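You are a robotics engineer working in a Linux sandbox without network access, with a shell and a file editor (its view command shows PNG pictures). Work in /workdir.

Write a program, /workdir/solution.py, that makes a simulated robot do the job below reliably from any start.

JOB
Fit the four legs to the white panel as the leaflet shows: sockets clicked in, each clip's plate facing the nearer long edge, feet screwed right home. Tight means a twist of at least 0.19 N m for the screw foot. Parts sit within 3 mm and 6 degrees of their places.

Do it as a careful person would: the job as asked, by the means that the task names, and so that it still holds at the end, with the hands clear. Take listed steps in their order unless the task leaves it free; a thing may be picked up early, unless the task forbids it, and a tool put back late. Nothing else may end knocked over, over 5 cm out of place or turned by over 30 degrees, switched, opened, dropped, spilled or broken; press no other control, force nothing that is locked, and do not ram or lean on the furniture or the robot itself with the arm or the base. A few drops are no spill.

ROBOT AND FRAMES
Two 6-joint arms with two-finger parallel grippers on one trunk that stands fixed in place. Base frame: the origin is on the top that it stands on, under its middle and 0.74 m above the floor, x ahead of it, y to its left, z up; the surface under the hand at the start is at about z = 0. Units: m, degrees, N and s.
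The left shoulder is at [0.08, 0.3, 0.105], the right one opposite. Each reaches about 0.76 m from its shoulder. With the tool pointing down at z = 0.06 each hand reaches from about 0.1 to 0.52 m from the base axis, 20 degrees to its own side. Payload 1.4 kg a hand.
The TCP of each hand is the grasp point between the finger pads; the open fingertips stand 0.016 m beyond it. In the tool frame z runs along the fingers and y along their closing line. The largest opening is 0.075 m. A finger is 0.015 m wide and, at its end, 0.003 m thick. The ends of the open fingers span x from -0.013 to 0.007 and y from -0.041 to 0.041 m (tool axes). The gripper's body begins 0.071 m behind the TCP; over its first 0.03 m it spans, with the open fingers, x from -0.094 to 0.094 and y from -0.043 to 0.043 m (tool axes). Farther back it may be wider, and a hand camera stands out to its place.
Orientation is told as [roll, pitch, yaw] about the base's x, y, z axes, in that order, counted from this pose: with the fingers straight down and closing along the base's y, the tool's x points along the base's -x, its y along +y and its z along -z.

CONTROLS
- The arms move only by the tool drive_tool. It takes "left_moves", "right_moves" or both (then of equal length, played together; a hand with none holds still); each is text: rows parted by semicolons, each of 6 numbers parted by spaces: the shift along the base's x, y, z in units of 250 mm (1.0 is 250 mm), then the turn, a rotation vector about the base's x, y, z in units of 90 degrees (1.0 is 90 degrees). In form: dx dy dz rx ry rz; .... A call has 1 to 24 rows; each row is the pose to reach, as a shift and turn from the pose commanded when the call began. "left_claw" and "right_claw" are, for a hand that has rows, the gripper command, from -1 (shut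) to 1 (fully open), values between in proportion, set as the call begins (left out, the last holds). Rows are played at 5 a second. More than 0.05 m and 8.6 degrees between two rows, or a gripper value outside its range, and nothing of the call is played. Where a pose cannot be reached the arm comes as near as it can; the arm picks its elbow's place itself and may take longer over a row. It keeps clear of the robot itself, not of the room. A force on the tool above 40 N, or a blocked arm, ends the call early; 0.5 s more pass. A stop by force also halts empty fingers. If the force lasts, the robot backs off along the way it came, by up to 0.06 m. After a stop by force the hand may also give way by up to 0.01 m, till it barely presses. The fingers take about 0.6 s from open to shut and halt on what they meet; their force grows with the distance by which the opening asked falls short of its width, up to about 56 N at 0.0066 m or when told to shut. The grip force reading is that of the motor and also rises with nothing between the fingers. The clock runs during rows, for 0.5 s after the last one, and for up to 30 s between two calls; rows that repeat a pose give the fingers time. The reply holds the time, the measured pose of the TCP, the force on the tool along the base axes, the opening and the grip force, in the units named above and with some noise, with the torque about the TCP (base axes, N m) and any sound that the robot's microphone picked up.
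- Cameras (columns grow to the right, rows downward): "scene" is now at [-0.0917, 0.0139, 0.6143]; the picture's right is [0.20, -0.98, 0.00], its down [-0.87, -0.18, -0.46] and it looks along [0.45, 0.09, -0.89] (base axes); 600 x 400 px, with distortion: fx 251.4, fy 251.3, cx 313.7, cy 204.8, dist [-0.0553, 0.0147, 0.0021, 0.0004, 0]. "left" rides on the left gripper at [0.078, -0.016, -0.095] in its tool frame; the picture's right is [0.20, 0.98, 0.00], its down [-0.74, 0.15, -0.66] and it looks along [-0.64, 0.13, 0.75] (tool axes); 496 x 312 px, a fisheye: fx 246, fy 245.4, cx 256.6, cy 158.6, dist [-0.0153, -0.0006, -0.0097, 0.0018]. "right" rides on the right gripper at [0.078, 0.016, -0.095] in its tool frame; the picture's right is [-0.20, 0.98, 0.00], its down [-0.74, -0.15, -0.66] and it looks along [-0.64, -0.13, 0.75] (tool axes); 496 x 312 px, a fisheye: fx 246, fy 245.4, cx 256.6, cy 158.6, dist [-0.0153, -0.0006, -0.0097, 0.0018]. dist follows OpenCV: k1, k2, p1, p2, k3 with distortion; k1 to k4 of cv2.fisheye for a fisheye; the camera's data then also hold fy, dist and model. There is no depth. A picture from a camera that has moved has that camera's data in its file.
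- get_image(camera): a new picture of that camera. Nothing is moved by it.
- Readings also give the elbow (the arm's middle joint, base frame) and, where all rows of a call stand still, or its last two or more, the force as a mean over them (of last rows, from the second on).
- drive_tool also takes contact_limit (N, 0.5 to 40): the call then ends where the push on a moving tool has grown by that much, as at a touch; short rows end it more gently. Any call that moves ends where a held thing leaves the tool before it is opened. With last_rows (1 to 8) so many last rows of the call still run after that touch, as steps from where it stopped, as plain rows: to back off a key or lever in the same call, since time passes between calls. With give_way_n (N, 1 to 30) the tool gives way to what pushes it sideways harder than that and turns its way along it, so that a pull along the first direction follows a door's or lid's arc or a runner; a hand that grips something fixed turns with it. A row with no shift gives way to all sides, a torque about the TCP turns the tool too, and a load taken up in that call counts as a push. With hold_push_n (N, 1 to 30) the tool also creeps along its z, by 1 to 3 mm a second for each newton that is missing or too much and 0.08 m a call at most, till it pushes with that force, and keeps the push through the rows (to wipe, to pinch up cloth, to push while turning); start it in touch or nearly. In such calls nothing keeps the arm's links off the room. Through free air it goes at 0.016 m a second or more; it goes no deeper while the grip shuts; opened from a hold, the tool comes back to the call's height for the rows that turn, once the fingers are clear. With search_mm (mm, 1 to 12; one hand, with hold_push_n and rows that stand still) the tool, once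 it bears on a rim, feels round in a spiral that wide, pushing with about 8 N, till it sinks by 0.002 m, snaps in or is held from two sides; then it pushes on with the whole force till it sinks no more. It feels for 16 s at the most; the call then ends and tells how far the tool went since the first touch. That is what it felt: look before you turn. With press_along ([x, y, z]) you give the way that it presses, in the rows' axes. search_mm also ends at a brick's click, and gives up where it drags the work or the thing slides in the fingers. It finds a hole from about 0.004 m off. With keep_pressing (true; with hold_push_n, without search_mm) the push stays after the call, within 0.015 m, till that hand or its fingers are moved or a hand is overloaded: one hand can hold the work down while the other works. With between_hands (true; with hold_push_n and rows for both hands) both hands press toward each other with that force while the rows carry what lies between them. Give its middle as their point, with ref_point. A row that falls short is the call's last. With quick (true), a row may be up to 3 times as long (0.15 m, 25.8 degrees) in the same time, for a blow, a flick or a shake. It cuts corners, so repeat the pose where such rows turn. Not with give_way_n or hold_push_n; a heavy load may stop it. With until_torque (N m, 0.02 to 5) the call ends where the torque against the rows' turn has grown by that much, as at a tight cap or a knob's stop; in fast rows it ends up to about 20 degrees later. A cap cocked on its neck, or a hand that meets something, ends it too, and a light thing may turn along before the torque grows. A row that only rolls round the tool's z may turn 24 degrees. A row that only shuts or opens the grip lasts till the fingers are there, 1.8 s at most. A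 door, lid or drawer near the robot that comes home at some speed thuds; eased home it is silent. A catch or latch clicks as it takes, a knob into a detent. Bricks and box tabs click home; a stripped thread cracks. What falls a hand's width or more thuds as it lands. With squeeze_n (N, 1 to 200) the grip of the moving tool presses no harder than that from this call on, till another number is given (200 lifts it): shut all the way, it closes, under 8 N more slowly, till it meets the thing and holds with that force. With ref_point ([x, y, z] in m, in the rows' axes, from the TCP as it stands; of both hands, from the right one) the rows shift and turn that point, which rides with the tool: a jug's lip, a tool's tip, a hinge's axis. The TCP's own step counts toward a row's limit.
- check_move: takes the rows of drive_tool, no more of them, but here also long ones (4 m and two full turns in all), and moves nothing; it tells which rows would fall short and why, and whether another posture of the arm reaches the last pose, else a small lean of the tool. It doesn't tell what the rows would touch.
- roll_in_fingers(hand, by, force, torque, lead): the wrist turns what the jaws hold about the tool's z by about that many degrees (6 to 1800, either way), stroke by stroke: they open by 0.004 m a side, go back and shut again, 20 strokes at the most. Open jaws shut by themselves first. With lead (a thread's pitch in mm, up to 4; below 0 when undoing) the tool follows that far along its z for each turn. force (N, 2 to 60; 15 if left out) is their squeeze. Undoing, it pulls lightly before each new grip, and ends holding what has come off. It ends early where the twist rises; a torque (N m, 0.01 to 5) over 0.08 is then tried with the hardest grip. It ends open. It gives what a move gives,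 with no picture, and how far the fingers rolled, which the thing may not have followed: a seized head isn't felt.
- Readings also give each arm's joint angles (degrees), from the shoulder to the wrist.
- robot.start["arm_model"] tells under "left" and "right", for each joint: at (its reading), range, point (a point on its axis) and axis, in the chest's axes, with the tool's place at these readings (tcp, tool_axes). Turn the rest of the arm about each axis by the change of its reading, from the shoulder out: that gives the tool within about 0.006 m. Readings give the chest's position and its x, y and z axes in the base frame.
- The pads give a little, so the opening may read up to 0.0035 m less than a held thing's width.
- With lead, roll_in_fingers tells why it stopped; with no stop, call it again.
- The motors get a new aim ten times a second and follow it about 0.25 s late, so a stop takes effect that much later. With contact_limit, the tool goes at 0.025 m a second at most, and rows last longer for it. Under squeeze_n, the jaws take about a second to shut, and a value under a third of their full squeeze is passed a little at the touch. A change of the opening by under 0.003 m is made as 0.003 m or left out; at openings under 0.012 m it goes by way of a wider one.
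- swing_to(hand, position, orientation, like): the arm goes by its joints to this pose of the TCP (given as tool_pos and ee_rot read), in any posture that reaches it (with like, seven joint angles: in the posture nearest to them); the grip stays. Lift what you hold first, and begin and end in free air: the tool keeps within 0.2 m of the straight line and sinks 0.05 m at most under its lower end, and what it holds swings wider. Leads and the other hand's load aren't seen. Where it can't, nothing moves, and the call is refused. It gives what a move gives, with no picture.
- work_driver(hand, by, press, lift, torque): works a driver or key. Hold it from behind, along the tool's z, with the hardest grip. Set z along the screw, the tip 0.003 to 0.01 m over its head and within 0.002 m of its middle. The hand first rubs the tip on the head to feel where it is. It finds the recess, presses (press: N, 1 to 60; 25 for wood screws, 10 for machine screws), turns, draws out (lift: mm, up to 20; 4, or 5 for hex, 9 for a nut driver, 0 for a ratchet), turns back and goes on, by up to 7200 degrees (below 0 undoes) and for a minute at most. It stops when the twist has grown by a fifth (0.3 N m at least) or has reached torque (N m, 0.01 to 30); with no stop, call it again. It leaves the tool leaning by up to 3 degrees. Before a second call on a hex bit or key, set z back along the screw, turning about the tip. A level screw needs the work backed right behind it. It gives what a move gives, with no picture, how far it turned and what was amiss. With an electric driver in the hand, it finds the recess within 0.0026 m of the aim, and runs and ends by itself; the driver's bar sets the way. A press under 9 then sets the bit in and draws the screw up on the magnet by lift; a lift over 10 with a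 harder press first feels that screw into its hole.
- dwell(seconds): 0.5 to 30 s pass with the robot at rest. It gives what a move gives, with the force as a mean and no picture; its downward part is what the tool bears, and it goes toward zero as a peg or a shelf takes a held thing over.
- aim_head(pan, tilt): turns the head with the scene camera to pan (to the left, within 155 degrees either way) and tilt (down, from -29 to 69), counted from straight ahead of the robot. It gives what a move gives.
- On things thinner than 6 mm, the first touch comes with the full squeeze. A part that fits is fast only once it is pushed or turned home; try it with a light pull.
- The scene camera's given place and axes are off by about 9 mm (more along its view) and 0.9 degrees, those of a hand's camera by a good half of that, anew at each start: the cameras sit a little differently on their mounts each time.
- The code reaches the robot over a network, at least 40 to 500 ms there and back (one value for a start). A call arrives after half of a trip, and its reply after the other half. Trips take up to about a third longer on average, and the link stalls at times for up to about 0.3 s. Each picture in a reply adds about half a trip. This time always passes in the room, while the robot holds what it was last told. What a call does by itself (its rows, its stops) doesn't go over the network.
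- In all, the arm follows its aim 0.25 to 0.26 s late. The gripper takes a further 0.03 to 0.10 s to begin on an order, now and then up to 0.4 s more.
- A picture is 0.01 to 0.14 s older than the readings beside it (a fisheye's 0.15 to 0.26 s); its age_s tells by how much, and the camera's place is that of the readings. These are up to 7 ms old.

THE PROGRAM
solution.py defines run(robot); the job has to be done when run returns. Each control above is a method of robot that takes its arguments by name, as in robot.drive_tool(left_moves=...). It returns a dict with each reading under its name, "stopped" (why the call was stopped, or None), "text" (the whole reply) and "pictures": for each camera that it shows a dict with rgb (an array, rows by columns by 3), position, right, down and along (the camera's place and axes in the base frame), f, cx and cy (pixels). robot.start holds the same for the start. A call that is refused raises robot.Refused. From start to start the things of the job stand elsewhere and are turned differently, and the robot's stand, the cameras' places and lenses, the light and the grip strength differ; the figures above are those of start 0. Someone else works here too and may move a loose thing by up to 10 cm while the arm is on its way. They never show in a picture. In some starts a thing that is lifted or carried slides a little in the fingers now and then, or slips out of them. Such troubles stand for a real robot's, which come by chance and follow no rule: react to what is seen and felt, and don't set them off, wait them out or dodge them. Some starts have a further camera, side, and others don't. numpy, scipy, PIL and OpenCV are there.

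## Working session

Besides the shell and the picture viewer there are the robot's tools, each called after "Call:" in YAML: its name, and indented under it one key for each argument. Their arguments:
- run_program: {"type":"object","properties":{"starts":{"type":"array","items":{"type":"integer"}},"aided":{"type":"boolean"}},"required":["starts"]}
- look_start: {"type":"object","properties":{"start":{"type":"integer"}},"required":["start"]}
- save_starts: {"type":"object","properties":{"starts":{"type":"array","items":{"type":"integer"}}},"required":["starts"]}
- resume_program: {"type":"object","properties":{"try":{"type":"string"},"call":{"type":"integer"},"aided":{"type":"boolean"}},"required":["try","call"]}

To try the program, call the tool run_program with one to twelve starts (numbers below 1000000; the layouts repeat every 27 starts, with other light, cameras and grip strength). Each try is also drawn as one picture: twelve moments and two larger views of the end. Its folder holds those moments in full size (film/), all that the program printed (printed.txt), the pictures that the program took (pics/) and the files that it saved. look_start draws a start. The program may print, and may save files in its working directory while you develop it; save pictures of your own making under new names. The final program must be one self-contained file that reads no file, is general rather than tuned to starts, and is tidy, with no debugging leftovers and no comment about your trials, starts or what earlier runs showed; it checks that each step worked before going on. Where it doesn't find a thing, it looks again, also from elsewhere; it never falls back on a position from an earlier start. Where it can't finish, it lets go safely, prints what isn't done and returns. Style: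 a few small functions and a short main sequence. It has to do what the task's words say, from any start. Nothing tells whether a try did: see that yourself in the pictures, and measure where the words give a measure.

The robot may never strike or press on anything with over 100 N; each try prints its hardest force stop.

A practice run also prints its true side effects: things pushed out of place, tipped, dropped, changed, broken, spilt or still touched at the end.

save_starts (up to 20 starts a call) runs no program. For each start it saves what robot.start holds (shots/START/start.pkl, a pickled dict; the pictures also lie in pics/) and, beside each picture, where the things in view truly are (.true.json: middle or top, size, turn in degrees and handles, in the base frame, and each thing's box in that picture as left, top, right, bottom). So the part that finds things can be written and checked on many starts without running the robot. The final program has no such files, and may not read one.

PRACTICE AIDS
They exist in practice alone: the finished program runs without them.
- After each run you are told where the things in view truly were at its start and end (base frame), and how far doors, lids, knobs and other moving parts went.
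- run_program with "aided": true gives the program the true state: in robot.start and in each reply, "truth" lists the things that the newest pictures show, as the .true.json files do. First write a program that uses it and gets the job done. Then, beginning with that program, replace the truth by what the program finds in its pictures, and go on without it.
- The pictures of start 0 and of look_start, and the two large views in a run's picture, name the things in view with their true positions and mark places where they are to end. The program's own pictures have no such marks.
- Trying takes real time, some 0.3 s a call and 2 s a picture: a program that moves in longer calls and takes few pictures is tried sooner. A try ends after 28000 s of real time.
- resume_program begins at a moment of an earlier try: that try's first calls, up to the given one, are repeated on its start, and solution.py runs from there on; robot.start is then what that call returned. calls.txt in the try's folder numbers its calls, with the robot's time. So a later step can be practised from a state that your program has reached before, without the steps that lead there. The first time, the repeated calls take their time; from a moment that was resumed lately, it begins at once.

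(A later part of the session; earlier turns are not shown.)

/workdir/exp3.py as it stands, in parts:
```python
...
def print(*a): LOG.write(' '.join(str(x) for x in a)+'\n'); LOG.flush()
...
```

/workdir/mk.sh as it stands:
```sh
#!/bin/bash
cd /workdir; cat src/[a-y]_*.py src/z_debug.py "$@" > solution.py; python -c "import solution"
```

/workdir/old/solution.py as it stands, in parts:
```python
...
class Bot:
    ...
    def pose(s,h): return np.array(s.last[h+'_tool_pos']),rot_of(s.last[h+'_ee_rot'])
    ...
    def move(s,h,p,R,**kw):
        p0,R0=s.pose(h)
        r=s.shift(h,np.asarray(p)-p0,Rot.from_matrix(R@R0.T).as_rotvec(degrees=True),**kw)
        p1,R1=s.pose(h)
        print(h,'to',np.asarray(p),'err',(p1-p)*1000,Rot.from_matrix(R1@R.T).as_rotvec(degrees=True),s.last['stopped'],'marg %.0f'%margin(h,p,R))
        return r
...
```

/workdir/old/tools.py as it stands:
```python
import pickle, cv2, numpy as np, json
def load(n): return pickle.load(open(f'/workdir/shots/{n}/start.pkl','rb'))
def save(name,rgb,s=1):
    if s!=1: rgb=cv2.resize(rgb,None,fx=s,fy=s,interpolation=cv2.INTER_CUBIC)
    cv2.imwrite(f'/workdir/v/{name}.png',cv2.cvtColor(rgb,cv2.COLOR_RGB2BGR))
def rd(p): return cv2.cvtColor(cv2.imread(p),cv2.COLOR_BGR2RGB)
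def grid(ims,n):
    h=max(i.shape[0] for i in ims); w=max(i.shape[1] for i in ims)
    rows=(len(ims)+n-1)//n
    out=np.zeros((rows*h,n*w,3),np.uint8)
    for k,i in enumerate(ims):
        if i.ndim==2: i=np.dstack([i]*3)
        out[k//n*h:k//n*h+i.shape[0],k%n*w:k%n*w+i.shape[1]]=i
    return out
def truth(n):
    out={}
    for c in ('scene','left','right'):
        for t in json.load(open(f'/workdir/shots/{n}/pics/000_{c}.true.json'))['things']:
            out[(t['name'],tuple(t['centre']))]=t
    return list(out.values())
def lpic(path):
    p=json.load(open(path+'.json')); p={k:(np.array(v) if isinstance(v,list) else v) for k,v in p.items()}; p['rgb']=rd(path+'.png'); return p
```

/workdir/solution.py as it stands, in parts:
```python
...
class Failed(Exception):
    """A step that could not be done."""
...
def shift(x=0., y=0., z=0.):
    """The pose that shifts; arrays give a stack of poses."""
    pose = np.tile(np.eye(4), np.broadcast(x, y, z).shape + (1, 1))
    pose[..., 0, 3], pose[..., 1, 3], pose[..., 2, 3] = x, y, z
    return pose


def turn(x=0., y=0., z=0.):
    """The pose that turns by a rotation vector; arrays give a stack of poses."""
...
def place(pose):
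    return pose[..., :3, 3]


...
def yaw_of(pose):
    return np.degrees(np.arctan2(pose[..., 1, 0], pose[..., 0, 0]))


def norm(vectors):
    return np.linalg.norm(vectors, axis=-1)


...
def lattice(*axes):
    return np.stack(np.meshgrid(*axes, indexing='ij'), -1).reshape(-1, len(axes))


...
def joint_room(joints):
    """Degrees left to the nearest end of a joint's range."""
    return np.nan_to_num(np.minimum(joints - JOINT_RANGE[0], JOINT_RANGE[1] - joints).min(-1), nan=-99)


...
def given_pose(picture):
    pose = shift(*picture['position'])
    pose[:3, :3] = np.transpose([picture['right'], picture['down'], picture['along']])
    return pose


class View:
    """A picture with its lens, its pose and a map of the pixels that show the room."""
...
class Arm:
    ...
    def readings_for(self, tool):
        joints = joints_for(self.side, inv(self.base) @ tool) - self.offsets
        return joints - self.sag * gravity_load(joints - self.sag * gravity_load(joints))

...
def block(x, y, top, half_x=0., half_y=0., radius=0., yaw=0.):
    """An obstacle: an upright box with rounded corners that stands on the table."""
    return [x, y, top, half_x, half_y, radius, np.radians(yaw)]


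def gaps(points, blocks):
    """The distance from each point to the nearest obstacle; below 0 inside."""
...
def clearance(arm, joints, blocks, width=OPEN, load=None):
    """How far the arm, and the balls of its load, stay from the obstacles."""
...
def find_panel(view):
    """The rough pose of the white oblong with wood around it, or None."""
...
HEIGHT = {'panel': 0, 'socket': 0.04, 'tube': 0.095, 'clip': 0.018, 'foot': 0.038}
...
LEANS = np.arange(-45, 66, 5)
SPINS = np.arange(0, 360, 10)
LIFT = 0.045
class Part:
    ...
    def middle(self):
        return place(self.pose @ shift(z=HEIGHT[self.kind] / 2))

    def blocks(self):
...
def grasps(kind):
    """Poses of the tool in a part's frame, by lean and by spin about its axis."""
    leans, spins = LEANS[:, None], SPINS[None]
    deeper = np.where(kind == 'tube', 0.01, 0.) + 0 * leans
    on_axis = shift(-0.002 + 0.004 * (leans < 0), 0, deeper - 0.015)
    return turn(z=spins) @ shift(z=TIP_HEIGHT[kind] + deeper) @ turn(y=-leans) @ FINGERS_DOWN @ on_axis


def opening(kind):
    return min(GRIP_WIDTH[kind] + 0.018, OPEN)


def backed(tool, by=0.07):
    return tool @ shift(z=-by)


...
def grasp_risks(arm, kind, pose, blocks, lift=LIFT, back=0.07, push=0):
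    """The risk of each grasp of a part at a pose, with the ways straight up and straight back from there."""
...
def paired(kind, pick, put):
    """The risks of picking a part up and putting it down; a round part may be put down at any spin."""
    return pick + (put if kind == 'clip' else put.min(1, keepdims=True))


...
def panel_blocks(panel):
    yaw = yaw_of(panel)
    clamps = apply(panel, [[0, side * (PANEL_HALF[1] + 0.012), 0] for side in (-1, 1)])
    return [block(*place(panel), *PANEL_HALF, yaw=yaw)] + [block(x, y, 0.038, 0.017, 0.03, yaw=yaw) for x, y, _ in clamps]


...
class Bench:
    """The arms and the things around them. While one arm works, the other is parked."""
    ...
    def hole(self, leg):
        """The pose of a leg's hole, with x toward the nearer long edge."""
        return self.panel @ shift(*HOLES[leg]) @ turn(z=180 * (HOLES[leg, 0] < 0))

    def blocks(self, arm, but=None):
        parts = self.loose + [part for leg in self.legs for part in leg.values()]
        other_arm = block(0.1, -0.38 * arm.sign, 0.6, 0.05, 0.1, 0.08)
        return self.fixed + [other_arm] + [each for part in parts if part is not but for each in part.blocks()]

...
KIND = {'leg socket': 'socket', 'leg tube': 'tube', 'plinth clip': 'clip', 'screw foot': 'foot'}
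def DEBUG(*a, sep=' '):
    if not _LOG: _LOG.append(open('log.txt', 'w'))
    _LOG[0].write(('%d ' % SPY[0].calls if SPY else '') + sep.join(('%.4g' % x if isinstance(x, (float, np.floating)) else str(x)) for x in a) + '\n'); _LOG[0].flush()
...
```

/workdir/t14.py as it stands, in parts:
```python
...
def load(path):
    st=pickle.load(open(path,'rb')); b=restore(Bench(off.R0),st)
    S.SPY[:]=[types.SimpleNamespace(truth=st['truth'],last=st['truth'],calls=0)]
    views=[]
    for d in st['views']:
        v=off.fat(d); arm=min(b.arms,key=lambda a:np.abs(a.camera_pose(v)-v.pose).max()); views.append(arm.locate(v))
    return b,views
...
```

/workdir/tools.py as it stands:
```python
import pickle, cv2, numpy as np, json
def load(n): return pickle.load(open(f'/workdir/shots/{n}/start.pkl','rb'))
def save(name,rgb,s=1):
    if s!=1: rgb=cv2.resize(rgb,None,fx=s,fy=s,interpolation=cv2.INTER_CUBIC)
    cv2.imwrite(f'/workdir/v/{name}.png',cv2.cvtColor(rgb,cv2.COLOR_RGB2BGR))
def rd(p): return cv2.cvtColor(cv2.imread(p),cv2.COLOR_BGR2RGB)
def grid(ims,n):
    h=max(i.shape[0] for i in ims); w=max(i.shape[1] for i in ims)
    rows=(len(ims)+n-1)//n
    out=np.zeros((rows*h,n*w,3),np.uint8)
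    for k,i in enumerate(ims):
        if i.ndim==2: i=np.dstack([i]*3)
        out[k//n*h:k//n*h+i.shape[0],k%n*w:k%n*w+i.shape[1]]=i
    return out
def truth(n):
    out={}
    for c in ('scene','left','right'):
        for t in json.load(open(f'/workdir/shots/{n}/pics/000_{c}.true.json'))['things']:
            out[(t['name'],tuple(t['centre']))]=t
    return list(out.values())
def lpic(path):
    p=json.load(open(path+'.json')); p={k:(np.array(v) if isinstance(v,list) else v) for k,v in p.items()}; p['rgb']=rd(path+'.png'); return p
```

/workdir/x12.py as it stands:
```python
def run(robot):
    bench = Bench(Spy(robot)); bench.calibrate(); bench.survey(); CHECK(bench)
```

```bash
cd /workdir; cat x9a.py; echo ------; cat x9.py; echo -----; cat x10.py
```

```text
class Screw:
    def __init__(s, robot, arm, hole, lean=20):
        s.robot, s.arm, s.hole = robot, arm, hole
        s.base = hole @ shift(z=0.005); s.give = np.zeros(6)
        d = place(hole) - SHOULDERS['left']; s.mid = np.degrees(np.arctan2(d[1], d[0])) - np.degrees(np.arctan2(hole[1, 0], hole[0, 0]))
        s.G = shift(z=0.073) @ grasps('foot')[list(LEANS).index(lean), 0] ; s.dz = -0.002
    def T(s, a, tilt=0, way=0):
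        edge = s.base @ turn(z=way) @ shift(x=0.016)
        return edge @ turn(y=tilt) @ inv(edge) @ s.base @ turn(z=s.mid + a) @ shift(z=s.dz) @ s.G
    def aims(s, a, F, tilt=0, way=0, side=0, M=0):
        T = s.T(np.array(a, float), tilt, way); q = s.arm.readings_for(T); R = (s.base @ turn(z=way))[:3, :3]
        cap = place(T @ inv(s.G) @ shift(z=0.104))
        return q + s.give + s.arm.lead(q, cap, R @ [side, 0, -F], R @ [0, M, 0])
    def report(s, tag=''):
        snap(s.arm, tag); f, t, k, c = [true_of(s.robot, k, place(s.hole) + [0, 0, 0.06]) for k in ('foot', 'tube', 'socket', 'clip')]
        DEBUG('   ', tag, 'foot', f, 'tube', t, 'socket', k, 'clip', c, 'rel', (f[2] - t[2]) % 360)
    def state(s):
        a = s.arm; r = a.reply; cap = place(a.tool @ inv(s.G) @ shift(z=0.104))
        return np.r_[r['left_torque'] + np.cross(place(a.tool) - cap, a.force), a.force].round(2)
------
def run(robot):
    robot, left, right, panel, st = resume(robot, '019_start12/state_clip'); arm = left; truth = st['truth']
    hole = panel @ shift(*HOLES[1]); socket = hole @ shift(z=-0.0125); tube = socket @ shift(z=0.0175)
    try:
        t = nearest(truth, 'foot', [0.142, 0.07])
        B = true_blocks(truth, t)[1:] + [block(0.34, 0.25, 0.02, 0.12, 0.15)] + Part('socket', socket).blocks() + Part('tube', tube).blocks(); truth.remove(t)
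        held, lean = xpick(arm, 'foot', np.array(t['centre']), B, 20)
        target = tube @ shift(z=0.095 - 0.024)
        tool = xhover(arm, 'foot', held, target, B, 0.045)
        for h in 36, 30, 26, 23, 20, 17, 14, 11, 8, 5, 2:
            arm.step_to(shift(z=h / 1000) @ tool); note(arm, 'down %d' % h, tool)
            if arm.force[2] > 4: break
        S = Screw(robot, arm, hole); S.report('in')
        checkpoint(robot, 'in', left, right, panel)
        arm.step_to(arm.tool); arm.grip(0.068)
        arm.follow(arm.line_to(S.T(0))); at = 0
        for stroke in range(12):
            arm.follow(arm.readings_for(S.T(np.linspace(at, 55, 12)))); arm.settle(S.T(55), 0.001, 2); arm.grip(0)
            arm.follow(S.aims([55], 18), step=0.015); out = []
            for a, b in (55, 0), (0, -30), (-30, -55):
                arm.follow(S.aims(np.linspace(a, b, 8)[1:], 18)); out.append(S.state())
            DEBUG(stroke, np.array(out)[:, 2], out[-1], (place(arm.tool) - place(S.T(-55))) * 1000)
            arm.follow(S.aims([-55], 2), step=0.015); at = -55
            arm.grip(0.068); S.report('s%d' % stroke)
        arm.follow(arm.readings_for(S.T(np.linspace(at, 30, 12)))); arm.settle(S.T(30), 0.001, 2)
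        checkpoint(robot, 'down', left, right, panel)
    finally: DUMP('shots', SHOTS)
-----
def wedge(S, F, tilt, way, side, M, span=30, n=6):
    arm = S.arm
    S.give = np.zeros(6); arm.grip(0)
    arm.follow(S.aims([span], min(F, 28)), step=0.015)
    S.give = arm.joints - arm.readings_for(S.T(span))
    arm.follow(S.aims([span], F, tilt, way, side, M), step=0.005); out = [S.state()]
    ends = np.linspace(span, -span, n + 1)
    for a, b in zip(ends, ends[1:]):
        if not arm.follow(S.aims(np.linspace(a, b, 3)[1:], F, tilt, way, side, M)): DEBUG(arm.reply['stopped'])
        out.append(S.state())
    out = np.array(out); DEBUG('LOAD', F, tilt, way, side, M, 'Mz', out[:, 2], 'mean', out[1:].mean(0).round(3), 'Fmax', norm(out[:, 3:]).max())
    S.report('turned')
    arm.follow(S.aims([-span], min(F, 33)), step=0.01); S.give *= 0; DEBUG('heard', arm.reply['text'].count('heard'))
    arm.follow(S.aims([-span], 2), step=0.015); arm.grip(0.068)
    arm.follow(arm.readings_for(S.T(np.linspace(-span, span, 12)))); arm.settle(S.T(span), 0.001, 2)
def run(robot):
    robot, left, right, panel, st = resume(robot, '020_start12/state_down'); arm = left
    hole = panel @ shift(*HOLES[1]); S = Screw(robot, arm, hole)
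    try:
        for d in -1, 1:
            out = []
            for a in np.arange(20, -31, -10) * -d: arm.follow(arm.readings_for(S.T(np.array([a])))); out.append(S.state()[2])
            DEBUG('free', d, np.array(out), np.mean(out))
        arm.settle(S.T(30), 0.001, 2)
        for args in (36, 6, 180, 3, 0.4), (36, 7, 180, 3, 0.5), (36, 8, 180, 3, 0.6), (36, 8, 180, 0, 0.9), (36, 9, 180, 4, 0.8): wedge(S, *args)
        S.report('end')
    finally: DUMP('shots', SHOTS)
```

```bash
cd /workdir; grep -n "search_mm\|hold_push" x*.py exp*.py old/* 2>/dev/null | cut -c1-260; ls runs; ls shots | tr '\n' ' '; cat x8.py | cut -c1-220
```

```text
002_start1
004_start0
005_start0
005_start26
005_start8
006_start8
007_start0
007_start12
007_start17
008_start0
008_start12
009_start0
009_start1
009_start12
009_start5
010_start12
011_start12
012_start12
013_start12
014_start12
015_start12
016_start12
017_start12
018_start12
019_start12
020_start12
021_start12
022_start12
023_start12
024_start0
024_start12
024_start17
024_start5
0 1 10 11 12 13 14 15 16 17 18 19 2 20 21 22 23 24 25 26 27 28 3 4 5 54 6 7 8 9 def run(robot):
    robot, left, right, panel, st = resume(robot, '013_start12/state_clip'); arm = left; tool = st['tool']; held = st['held']; truth = st['truth']
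    socket = panel @ shift(*HOLES[1]) @ shift(z=-0.0125); tube = socket @ shift(z=0.0175); target = socket @ shift(z=0.04)
    try:
        def report(tag):
            snap(arm, tag); DEBUG('   ', tag, *[true_of(robot, k, place(target)) for k in ('clip', 'tube')])
        for dx in 0, -1, 1, -2:
            arm.step_to(shift(dx / 1000, 0, 0.079) @ tool); arm.settle(shift(dx / 1000, 0, 0.077) @ tool, 0.0004); note(arm, 'over', tool)
            for h in 75, 73, 71, 69, 66:
                arm.step_to(shift(dx / 1000, 0, h / 1000) @ tool); note(arm, 'down %d' % h, tool)
                if arm.force[2] > 4: break
            report('try')
            if place(arm.tool)[2] - place(tool)[2] < 0.069: break
        for h in 60, 50, 40, 30, 20, 12, 6, 3, 0, -3:
            arm.step_to(shift(dx / 1000, 0, h / 1000) @ tool); note(arm, 'down %d' % h, tool)
            if arm.force[2] > 6: break
        report('low')
        push(arm, 0, place(arm.tool @ held)); arm.grip(0.062); report('open')
        T = arm.tool
        for h in 0.004, 0.012: arm.step_to(shift(z=h) @ T)
        arm.follow(arm.line_to(shift(z=0.095) @ T), step=0.02); report('away')
        checkpoint(robot, 'clip', left, right, panel, truth=truth)
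    finally: DUMP('shots', SHOTS)
```

View /workdir/start0/pics/000_scene.png

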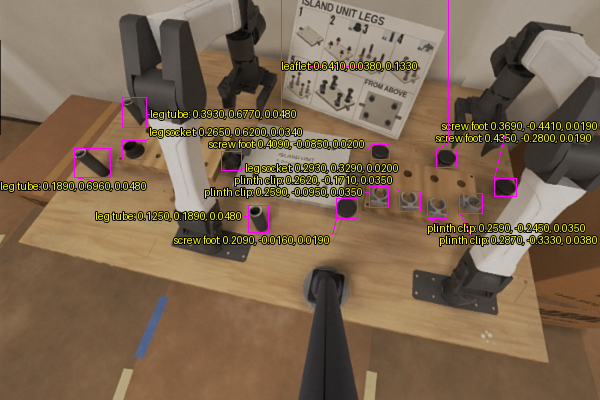

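```bash
cd /workdir; cat t11.py | head -30 | cut -c1-200; python - <<'E'
import tools
for t in tools.truth(0): print(t)
E
```

```text
import solution as S, tools, numpy as np, mock, sys
from solution import *
r=mock.Mock(S,0); L,R=Arm(r,'left'),Arm(r,'right')
def all_balls(arm,joints,width):
    links=arm.links(joints); sh=np.vstack([finger_balls(width),body_balls(arm.side)])
    P=[apply(links[-1],sh[:,:3])]+[apply(links[k],b[:,:3]) for k,b in ARM_BALLS.items()]
    return np.concatenate(P,-2), np.concatenate([sh[:,3]]+[b[:,3] for b in ARM_BALLS.values()])
def family(z,leans,over):
    sp,le=lattice(np.arange(0,360,10),leans).T
    return turn(z=sp)@shift(z=z)@turn(y=-le)@FINGERS_DOWN@shift(0,0,over-0.015),sp,le
def ok(arm,T,B,w,more=[]):
    q=arm.readings_for(np.stack([T,backed(T,0.05)]+more)); room=joint_room(q).min(0); free=np.full(len(T),-1.); a=room>3
    if a.any(): free[a]=clearance(arm,q[:,a],B,w).min(0)
    return q[0],room,free
for px in 0.285,0.335:
  for py in 0.1,0.15,0.2,0.25:
    panel=shift(px,py,0.018); holes=apply(panel,HOLES)
    for k,h in enumerate(holes):
        B=[block(0.3,0.1,0.027,1,1),block(0.6,py,0.08,0.097,0.4),block(0.6,py,0.27,0.06,0.4)]+[block(px,py+s*0.16,0.037,0.03,0.03) for s in(-1,1)]
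        B+=[block(*o[:2],0.134,radius=0.03) for j,o in enumerate(holes) if j!=k]+[block(*h[:2],0.064,radius=0.022),block(h[0]+np.sign(HOLES[k,0])*0.028,h[1],0.064,0.002,0.022)]
        out=[]
        for A,C in (L,R),(R,L):
            T,sp,le=family(0.083,[-50,-60,-70,-80],0.008); T=shift(*h[:2])@T
            q,room,free=ok(A,T,B,0.05); g=np.nonzero((free>0.002))[0]
            U,sp2,le2=family(0.124,np.arange(10,90,10),0.008); U=shift(*h[:2])@U
            q2,room2,free2=ok(C,U,B,0.07); g2=np.nonzero(free2>0.005)[0]
            best=None
            if len(g) and len(g2):
                Pa,ra=all_balls(A,q[g],0.034); Pb,rb=all_balls(C,q2[g2],0.052); nf=len(finger_balls(0.05))
                D=np.zeros((len(g),len(g2)))
{'name': 'leg tube', 'centre': [0.125, 0.189, 0.048], 'size': [0.032, 0.032, 0.095], 'yaw': -131.0, 'tilt': 0, 'foot_top_z': [0.0, 0.095]}
{'name': 'plinth clip', 'centre': [0.259, -0.095, 0.035], 'size': [0.044, 0.048, 0.018], 'yaw': -90.0, 'tilt': 0, 'foot_top_z': [0.026, 0.044], 'box': [426, -69, 470, -34]}
{'name': 'leg tube', 'centre': [0.393, 0.677, 0.048], 'size': [0.032, 0.032, 0.095], 'yaw': 156.0, 'tilt': 0, 'foot_top_z': [0.0, 0.095]}
{'name': 'plinth clip', 'centre': [0.262, -0.171, 0.035], 'size': [0.044, 0.048, 0.018], 'yaw': -80.0, 'tilt': 0, 'foot_top_z': [0.026, 0.044], 'box': [343, -100, 433, -40]}
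{'name': 'leg tube', 'centre': [0.189, 0.696, 0.048], 'size': [0.032, 0.032, 0.095], 'yaw': 146.0, 'tilt': 0, 'foot_top_z': [0.0, 0.095]}
{'name': 'plinth clip', 'centre': [0.259, -0.245, 0.035], 'size': [0.044, 0.048, 0.018], 'yaw': -90.0, 'tilt': 0, 'foot_top_z': [0.026, 0.044], 'box': [239, -109, 327, -60]}
{'name': 'leg tube', 'centre': [0.482, 0.544, 0.048], 'size': [0.032, 0.032, 0.095], 'yaw': 68.0, 'tilt': 0, 'foot_top_z': [0.0, 0.095]}
{'name': 'plinth clip', 'centre': [0.287, -0.333, 0.038], 'size': [0.044, 0.048, 0.018], 'yaw': 174.0, 'tilt': 9, 'foot_top_z': [0.026, 0.051], 'box': [116, -72, 216, 6]}
{'name': 'leg socket', 'centre': [0.293, 0.329, 0.02], 'size': [0.054, 0.054, 0.04], 'yaw': -53.0, 'tilt': 29, 'foot_top_z': [-0.016, 0.056]}
{'name': 'screw foot', 'centre': [0.409, -0.085, 0.02], 'size': [0.051, 0.051, 0.038], 'yaw': 80.0, 'tilt': 8, 'foot_top_z': [-0.003, 0.043], 'box': [432, 33, 487, 100]}
{'name': 'screw foot', 'centre': [0.209, -0.016, 0.019], 'size': [0.051, 0.051, 0.038], 'yaw': 143.0, 'tilt': 0, 'foot_top_z': [0.0, 0.038]}
{'name': 'leg socket', 'centre': [0.357, 0.473, 0.034], 'size': [0.054, 0.054, 0.04], 'yaw': 44.0, 'tilt': 0, 'foot_top_z': [0.014, 0.054]}
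{'name': 'screw foot', 'centre': [0.435, -0.28, 0.019], 'size': [0.051, 0.051, 0.038], 'yaw': 100.0, 'tilt': 0, 'foot_top_z': [0.0, 0.038], 'box': [254, 86, 314, 144]}
{'name': 'leg socket', 'centre': [0.265, 0.62, 0.034], 'size': [0.054, 0.054, 0.04], 'yaw': -90.0, 'tilt': 0, 'foot_top_z': [0.014, 0.054]}
{'name': 'screw foot', 'centre': [0.369, -0.441, 0.019], 'size': [0.051, 0.051, 0.038], 'yaw': -101.0, 'tilt': 0, 'foot_top_z': [0.0, 0.038], 'box': [74, 67, 129, 127]}
{'name': 'leaflet', 'centre': [0.641, 0.038, 0.133], 'size': [0.42, 0.193, 0.265], 'yaw': -105.0, 'tilt': 0, 'foot_top_z': [0.0, 0.265], 'box': [339, 129, 525, 398]}
```

```bash
cd /workdir; cat > src/j_plan.py <<'E'
# ---------------------------------------------------------------- choosing what to move

KINDS = ('socket', 'tube', 'clip', 'foot')
SEAT = {'socket': -0.0125, 'tube': 0.005, 'clip': 0.0275, 'foot': 0.0865}  # a part's lower end over the panel
ENTRY = {'socket': 0.0125, 'tube': 0.0225, 'clip': 0.0725, 'foot': 0.0135}  # how far it slides to get there
OVER = 0.035
PUSH = 35
BETWEEN_ARMS = lattice([0.11, 0.13], np.arange(-0.14, 0.15, 0.02), [0])


def seat_risks(bench, arm, kind, leg):
    seat = bench.hole(leg) @ shift(z=SEAT[kind])
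    return grasp_risks(arm, kind, seat, bench.blocks(arm), ENTRY[kind] + OVER, 0, PUSH * (kind == 'socket'))


def free_spots(bench, kind):
    """Poses on the table where a part can be set down to be grasped anew."""
    room = gaps(BETWEEN_ARMS + [0, 0, 0.2], [[x, y, 1, *rest] for x, y, _, *rest in bench.blocks(bench.arms[0])])
    spots = []
    for spot in BETWEEN_ARMS[np.argsort(abs(BETWEEN_ARMS[:, 1]) / 10 - room.clip(None, 0.07))][:(room > 0.04).sum()]:
        if all(norm(spot - other) > 0.05 for other in spots):
            spots.append(spot)
    return [shift(*spot) @ turn(z=yaw) for spot in spots[:3] for yaw in (range(0, 360, 30) if kind == 'clip' else [0])]


def next_move(bench, kind, leg):
    """The safest way to get a part to a leg: the arm, the part, the risks of putting it down, and a spot if it
    has to be set down on the way."""
    parts = [part for part in bench.loose if part.kind == kind]
    picks = {(arm, part): grasp_risks(arm, kind, part.pose, bench.blocks(arm, part)) for arm in bench.arms for part in parts}
    seats = {arm: seat_risks(bench, arm, kind, leg) for arm in bench.arms}
    moves = [(paired(kind, pick, seats[arm]).min(), arm, part, seats[arm], None) for (arm, part), pick in picks.items()]
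    if all(move[0] > 5 for move in moves):
        for spot in free_spots(bench, kind):
            there = {arm: grasp_risks(arm, kind, spot, bench.blocks(arm)) for arm in bench.arms}
            onward = 3 + min(paired(kind, there[arm], seats[arm]).min() for arm in bench.arms)
            moves += [(paired(kind, pick, there[arm]).min() + onward, arm, part, there[arm], spot)
                      for (arm, part), pick in picks.items()]
    risk, *move = min(moves, key=lambda move: move[0], default=[np.inf])
    if risk == np.inf:
        raise Failed('no %s can be got to its place' % kind)
    DEBUG('move', kind, 'leg', leg, 'risk', risk, move[0].side, move[1].middle, 'direct' if move[3] is None else place(move[3]))
    return move


E
cat > t15.py <<'E'
import solution as S, tools, off, numpy as np, sys, time, pickle, os
from solution import *
def layout(n):
    st=tools.load(n); b=Bench(off.R0); T=tools.truth(n)
    p=st['pictures']['scene']; b.panel=find_panel(View(p,given_pose(p)))
    if b.panel is None: return None
    b.fixed=panel_blocks(b.panel); rng=np.random.default_rng(n)
    for t in T:
        if t['name']=='leaflet':
            yaw=t['yaw']+90; F=shift(*t['centre'][:2])@turn(z=yaw)@shift(-0.0965)
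            b.fixed+=[block(*place(F@shift(0.15+z/2))[:2],z+0.055,0.155,0.215,yaw=yaw) for z in np.arange(0,0.25,0.055)]
        elif t['name'] in KIND:
            k=KIND[t['name']]; a=rng.uniform(0,2*np.pi)
            b.loose.append(Part(k,shift(*t['centre'])@turn(t['tilt']*np.cos(a),t['tilt']*np.sin(a))@turn(z=t['yaw']-90)@shift(-0.0065*(k=='clip'),0,-HEIGHT[k]/2)))
    return b
if __name__=='__main__':
  for n in map(int,sys.argv[1:]):
    b=layout(n)
    if b is None: print(n,'no panel'); continue
    t=time.time(); out=[]; log=[]; S.DEBUG=lambda *a,**k: log.append(a)
    for kind in KINDS:
        out.append('|')
        for leg in range(4):
            if not any(p.kind==kind for p in b.loose): b.legs[leg][kind]=Part(kind,b.hole(leg)@shift(z=SEAT[kind])); out.append('-'); continue
            for k in range(3):
                try: arm,part,put,spot=next_move(b,kind,leg)
                except Failed as e: out.append('FAIL'); b.legs[leg][kind]=Part(kind,b.hole(leg)@shift(z=SEAT[kind])); break
                out.append('%s%s%.0f'%(arm.side[0],'' if spot is None else '>',log[-1][5]))
                if spot is None: b.loose.remove(part); b.legs[leg][kind]=Part(kind,b.hole(leg)@shift(z=SEAT[kind])); break
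                part.pose=spot
    print(n,place(b.panel)[:2].round(2),' '.join(out),'%.0fs'%(time.time()-t),flush=True)
E
./mk.sh x12.py; (python t15.py $(seq 0 13) > /tmp/a.txt & python t15.py $(seq 14 26) > /tmp/b.txt; wait); cat /tmp/a.txt /tmp/b.txt
```

```text
0 [0.34 0.16] | l1 l1 l3 - | l0 l0 l0 l1 | r>15 l7 r>12 l5 l2 r>13 l5 | l0 l0 r0 r>3 l0 14s
1 [0.26 0.18] | l1 l1 l1 l2 | l0 l0 l1 l1 | l2 l4 r3 r>18 l8 | l0 l1 r0 r>9 l3 4s
2 [0.33 0.1 ] | l1 l1 l2 l2 | l0 l0 l0 l0 | r5 l6 r2 r>14 l6 | r1 l1 r0 r>4 l0 8s
3 [0.33 0.25] | l1 l1 l2 l4 | l0 l0 l0 l0 | r>13 l5 r>13 l5 l1 l1 | l0 l1 r1 r>4 l0 8s
4 [0.28 0.21] | l1 l1 l2 l7 | l0 l0 l0 l1 | l1 l1 r5 r>20 l12 | l1 l3 r0 r>5 l1 6s
5 [0.28 0.08] | l1 l1 l2 l2 | l0 l0 l0 l7 | r10 r>13 l5 r2 r>15 l6 | r0 r2 r1 l5 11s
6 [0.36 0.14] | l1 l1 l2 l2 | l0 l0 l1 l2 | l4 l8 r2 r>14 l5 | r1 l1 r0 r>4 l0 8s
7 [0.34 0.24] | l1 l1 l2 l3 | l0 l0 l0 l1 | l3 l7 l2 r>14 l7 | l0 l0 r1 l2 7s
8 [0.34 0.15] | l1 l1 l2 l2 | l0 l0 l0 l1 | r>14 l7 r>12 l5 l2 r>12 l5 | l1 l3 r1 r>4 l0 11s
9 [0.33 0.15] | l1 l1 l2 l2 | l0 l0 l0 l1 | l4 r>12 l5 r2 r>14 l6 | l0 l1 r0 r>4 l0 9s
10 [0.29 0.1 ] | l1 l1 l2 l2 | l0 l0 l0 l2 | r4 l5 r3 r>15 l6 | r0 l1 r0 r>4 l1 6s
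11 [0.34 0.14] | l1 l1 l1 l4 | l0 l0 l0 l0 | l4 r>12 l5 r2 r>14 l6 | l0 l2 r0 l5 6s
12 [0.34 0.24] | l1 l1 l2 l2 | l0 l0 l0 - | l4 l5 r4 r>14 l6 | l0 l0 r1 r>4 l0 8s
13 [0.34 0.26] | l1 l1 l2 l2 | l0 l0 l0 l4 | l4 r>12 l5 l1 l2 | l0 l1 r1 r>4 l0 6s
14 [0.34 0.14] | l1 l2 l2 l2 | l0 l0 l0 l1 | r9 r>12 l5 r2 r>14 l5 | r1 r>3 l0 r1 r>6 l0 11s
15 [0.26 0.2 ] | l1 l1 l2 l3 | l0 l0 l0 l2 | l3 l4 l2 FAIL | l1 r>3 l0 r0 r>7 l3 5s
16 [0.34 0.16] | l1 l1 l1 l1 | l0 l0 l0 l1 | r8 r>12 l5 r3 r>13 l5 | l0 l1 r0 r>4 l0 10s
17 [0.32 0.1 ] | l1 l2 l5 - | l0 l0 l0 l0 | r>16 l9 r>12 l5 r2 l3 | l0 l1 r0 r>5 l0 8s
18 [0.33 0.2 ] | l1 l1 l1 l2 | l0 l0 l0 l2 | l2 l5 l2 r>14 l6 | l0 l1 r1 l3 5s
19 [0.31 0.24] | l1 l1 l3 l3 | l0 l0 l0 l1 | l3 r>12 l5 l2 r>13 l6 | l0 l0 l1 r>4 l1 7s
20 [0.34 0.15] | l1 l1 l2 l2 | l0 l0 l0 l1 | r10 r>12 l5 l2 r>14 l6 | l0 r>3 l0 r1 l>17 l0 11s
21 [0.29 0.22] | l1 l1 l2 l2 | l0 l0 l0 l3 | l5 r>12 l5 l2 r>17 l9 | l0 l3 r1 - 7s
22 [0.33 0.25] | l1 l1 l2 l2 | l0 l0 l0 l4 | l6 r>12 l5 l2 l2 | l0 l0 l2 l5 7s
23 [0.33 0.15] | l1 l1 l1 - | l0 l0 l0 l2 | l6 r>12 l5 l2 r>14 l6 | r1 l0 r0 l2 12s
24 [0.32 0.08] | l1 l1 l2 l2 | l0 l0 l0 l1 | r5 r>12 l5 r2 r>14 l5 | r0 r4 r0 r5 8s
25 [0.34 0.14] | l1 l1 l1 l2 | l0 l0 l0 l2 | r7 r>12 l5 l2 r>14 l5 | l1 l1 r0 r>4 l0 10s
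26 [0.35 0.16] | l1 l1 l2 l2 | l0 l0 l0 l0 | l5 r>12 l5 l2 r>13 l5 | l0 l1 r0 r>4 l0 8s
```

```bash
cd /workdir; sed -i 's/^    if b.panel is None: return None/    if b.panel is None: return None\n    b.panel=shift(0.335 if b.panel[0,3]>0.315 else 0.285,np.round(b.panel[1,3]\/0.05)*0.05,0.018)/' t15.py; cat > t16.py <<'E'
import solution as S, off, numpy as np
from solution import *
b=Bench(off.R0)
for px in 0.285,0.335:
  for py in 0.1,0.15,0.2,0.25:
    b.panel=shift(px,py,0.018); F=shift(px+0.2,py); b.fixed=panel_blocks(b.panel)+[block(*place(F@shift(0.15+z/2))[:2],z+0.055,0.155,0.215) for z in np.arange(0,0.25,0.055)]
    b.legs=[{k:Part(k,b.hole(l)@shift(z=SEAT[k])) for k in KINDS[:2]} for l in range(4)]
    for leg in range(4):
        out=[]
        for arm in b.arms:
            r=seat_risks(b,arm,'clip',leg); i=np.unravel_index(r.argmin(),r.shape)
            if np.isfinite(r.min()):
                T=b.hole(leg)@shift(z=SEAT['clip'])@grasps('clip')[i]; q=arm.readings_for(np.stack([T,shift(z=0.1075)@T]))
                out.append('%s %.1f lean %d spin %d n %d free %.1f room %.0f'%(arm.side[0],r.min(),LEANS[i[0]],SPINS[i[1]],np.isfinite(r).sum(),1000*clearance(arm,q,b.blocks(arm),opening('clip')).min(),joint_room(q).min())+str(q[0].round().astype(int)))
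        print(place(b.hole(leg))[:2],*out)
        b.legs[leg]['clip']=Part('clip',b.hole(leg)@shift(z=SEAT['clip']))
E
python t16.py; python t15.py 4 15 20 21
```

```text
[0.355 0.   ] l 3.3 lean 25 spin 10 n 18 free 7.0 room 7[-50  26  86  55 -21 -57] r 3.3 lean 25 spin 350 n 18 free 7.0 room 7[50 26 86 55 21 57]
[0.355 0.2  ] l 0.9 lean 15 spin 0 n 32 free 10.8 room 15[-19   6 111  49  -5 -18]
[0.215 0.   ] l 1.6 lean 25 spin 170 n 45 free 10.6 room 15[-68   8 110  49 -21 -55] r 1.6 lean 25 spin 190 n 45 free 10.6 room 15[ 68   8 110  49  21  55]
[0.215 0.2  ] l 1.3 lean 25 spin 170 n 61 free 10.6 room 16[-38 -34 142  49 -11 -26]
[0.355 0.05 ] l 1.9 lean 20 spin 10 n 24 free 10.7 room 9[-42  20  94  54 -16 -51] r 6.1 lean 35 spin 350 n 8 free 3.3 room 7[58 32 79 54 32 63]
[0.355 0.25 ] l 0.9 lean 15 spin 0 n 33 free 10.8 room 15[-10   3 114  48  -2  -9]
[0.215 0.05 ] l 1.5 lean 20 spin 170 n 62 free 10.7 room 14[-61   0 117  50 -15 -49] r 1.9 lean 30 spin 190 n 31 free 10.5 room 15[ 73  16 101  49  26  59]
[0.215 0.25 ] l 1.6 lean 20 spin 190 n 30 free 10.7 room 10[-21 -34 141  55 -10 -30]
[0.355 0.1  ] l 1.3 lean 15 spin 0 n 28 free 10.8 room 11[-34  16  99  53  -8 -33] r 7.9 lean 50 spin 350 n 2 free 2.5 room 8[66 40 72 52 48 69]
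[0.355 0.3  ] l 0.9 lean 15 spin 0 n 33 free 10.8 room 16[  0   2 116  48   0   0]
[0.215 0.1  ] l 1.4 lean 20 spin 170 n 74 free 10.7 room 14[-55 -10 126  49 -14 -43] r 2.2 lean 30 spin 200 n 24 free 10.5 room 16[74 24 91 47 24 50]
[0.215 0.3  ] l 2.9 lean 10 spin 200 n 4 free 10.9 room 5[  2 -26 137  59  -3 -18]
[0.355 0.15 ] l 1.1 lean 15 spin 0 n 28 free 10.8 room 13[-27  10 106  50  -7 -26]
[0.355 0.35 ] l 0.9 lean 15 spin 0 n 33 free 10.8 room 15[ 10   3 114  48   2   9]
[0.215 0.15 ] l 1.3 lean 20 spin 170 n 76 free 10.7 room 14[-47 -20 134  50 -12 -35] r 7.0 lean 55 spin 200 n 1 free 3.0 room 40[84 26 98 24 48 50]
[0.215 0.35 ] l 2.4 lean 25 spin 160 n 11 free 10.6 room 9[ 27 -37 143  56  18  44]
[0.405 0.   ] l 3.4 lean 40 spin 20 n 12 free 10.3 room 11[-51  31  82  51 -37 -65] r 3.4 lean 40 spin 340 n 12 free 10.3 room 11[51 31 82 51 37 65]
[0.405 0.2  ] l 1.1 lean 15 spin 0 n 28 free 10.8 room 13[-16  16  99  51  -4 -16]
[0.265 0.   ] l 1.4 lean 25 spin 170 n 58 free 10.6 room 17[-60  12 105  46 -19 -47] r 1.4 lean 25 spin 190 n 58 free 10.6 room 17[ 60  12 105  46  19  47]
[0.265 0.2  ] l 1.0 lean 20 spin 180 n 65 free 10.7 room 16[-28 -17 132  47  -9 -27]
[0.405 0.05 ] l 2.6 lean 25 spin 10 n 19 free 7.0 room 12[-40  25  87  51 -19 -47] r 5.4 lean 50 spin 340 n 6 free 10.2 room 6[58 40 71 55 49 72]
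[0.405 0.25 ] l 0.9 lean 15 spin 0 n 28 free 10.8 room 14[ -8  13 102  50  -2  -8]
[0.265 0.05 ] l 1.3 lean 20 spin 170 n 72 free 10.7 room 16[-53   5 112  48 -13 -41] r 1.7 lean 30 spin 190 n 42 free 10.5 room 17[66 19 97 46 24 52]
[0.265 0.25 ] l 0.9 lean 20 spin 180 n 56 free 10.7 room 16[-15 -22 136  47  -5 -14]
[0.405 0.1  ] l 1.6 lean 20 spin 10 n 22 free 10.7 room 11[-32  21  92  52 -13 -40] r 8.6 lean 50 spin 350 n 2 free 2.5 room 7[60 44 65 49 46 61]
[0.405 0.3  ] l 0.9 lean 15 spin 0 n 28 free 10.8 room 14[  0  12 103  49   0   0]
[0.265 0.1  ] l 1.2 lean 20 spin 170 n 75 free 10.7 room 17[-47  -3 121  46 -12 -35] r 2.1 lean 35 spin 190 n 28 free 10.4 room 16[70 27 87 47 30 55]
[0.265 0.3  ] l 0.9 lean 20 spin 180 n 48 free 10.7 room 17[  0 -24 137  47   0   0]
[0.405 0.15 ] l 1.2 lean 20 spin 10 n 26 free 10.7 room 15[-25  16  99  48 -11 -33]
[0.405 0.35 ] l 0.9 lean 20 spin 10 n 28 free 10.7 room 21[  8   9 109  43  -1  -2]
[0.265 0.15 ] l 1.1 lean 20 spin 180 n 71 free 10.7 room 16[-39 -10 127  48 -12 -37] r 4.7 lean 35 spin 200 n 5 free 4.5 room 14[72 35 75 46 27 46]
[0.265 0.35 ] l 0.9 lean 20 spin 180 n 57 free 10.7 room 16[ 15 -22 136  47   5  14]
4 [0.28 0.2 ] | l1 l1 l2 l4 | l0 l0 l0 l1 | l1 l1 r4 r>16 l8 | l1 r>3 l0 r1 l>11 l1 6s
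15 [0.28 0.2 ] | l1 l1 l2 l2 | l0 l0 l0 l1 | l3 l4 l2 r>17 l8 | l1 r>3 l0 r0 r>5 l1 7s
20 [0.34 0.15] | l1 l1 l2 l2 | l0 l0 l0 l1 | r>14 l7 r>12 l5 l2 r>13 l5 | l0 r>3 l0 r1 l>17 l0 11s
21 [0.28 0.2 ] | l1 l1 l2 l3 | l0 l0 l0 l3 | l6 r>12 l5 l2 r>15 l8 | r1 l1 l3 - 8s
```

```bash
cd /workdir; cat > t17.py <<'E'
import solution as S, t15, numpy as np, sys
from solution import *
for n in range(27):
    b=t15.layout(n)
    for stage in 0,1:
        if stage: b.legs=[{k:Part(k,b.hole(l)@shift(z=SEAT[k])) for k in KINDS} for l in range(4)]; b.loose=[p for p in b.loose if p.kind in('foot','clip')]
        for p in b.loose:
            R=[grasp_risks(a,p.kind,p.pose,b.blocks(a,p)) for a in b.arms]; k=int(np.argmin([r.min() for r in R])); r=R[k]; arm=b.arms[k]
            if r.min()>4.5:
                i=np.unravel_index(r.argmin(),r.shape); T=p.pose@grasps(p.kind)[i]; q=arm.readings_for(np.stack([T,shift(z=LIFT)@T,backed(T)]))
                print(n,stage,place(b.panel)[:2],p.kind,p.middle.round(3),'tilt %.0f yaw %.0f'%(np.degrees(np.arccos(min(1,p.pose[2,2]))),yaw_of(p.pose)),'%s %.1f lean %d n %d free %.1f room %.0f'%(arm.side[0],r.min(),LEANS[i[0]],np.isfinite(r).sum(),1000*clearance(arm,q,b.blocks(arm,p),opening(p.kind)).min(),joint_room(q).min()),q[0].round())
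E
python t17.py
```

```text
4 1 [0.285 0.2  ] foot [0.321 0.029 0.019] tilt 0 yaw 6 l 6.6 lean 5 n 8 free 3.7 room 3 [-50.  23.  95.  64.   5. 114.]
5 0 [0.285 0.1  ] tube [-0.018  0.365  0.048] tilt 0 yaw 44 l 5.6 lean 0 n 5 free 3.5 room 3 [141. -28. 139.  69.  -0.  -3.]
20 1 [0.335 0.15 ] foot [ 0.371 -0.016  0.019] tilt 0 yaw 9 l 11.8 lean -15 n 1 free -0.7 room 13 [-56.  33.  85.  59. -15. 105.]
```

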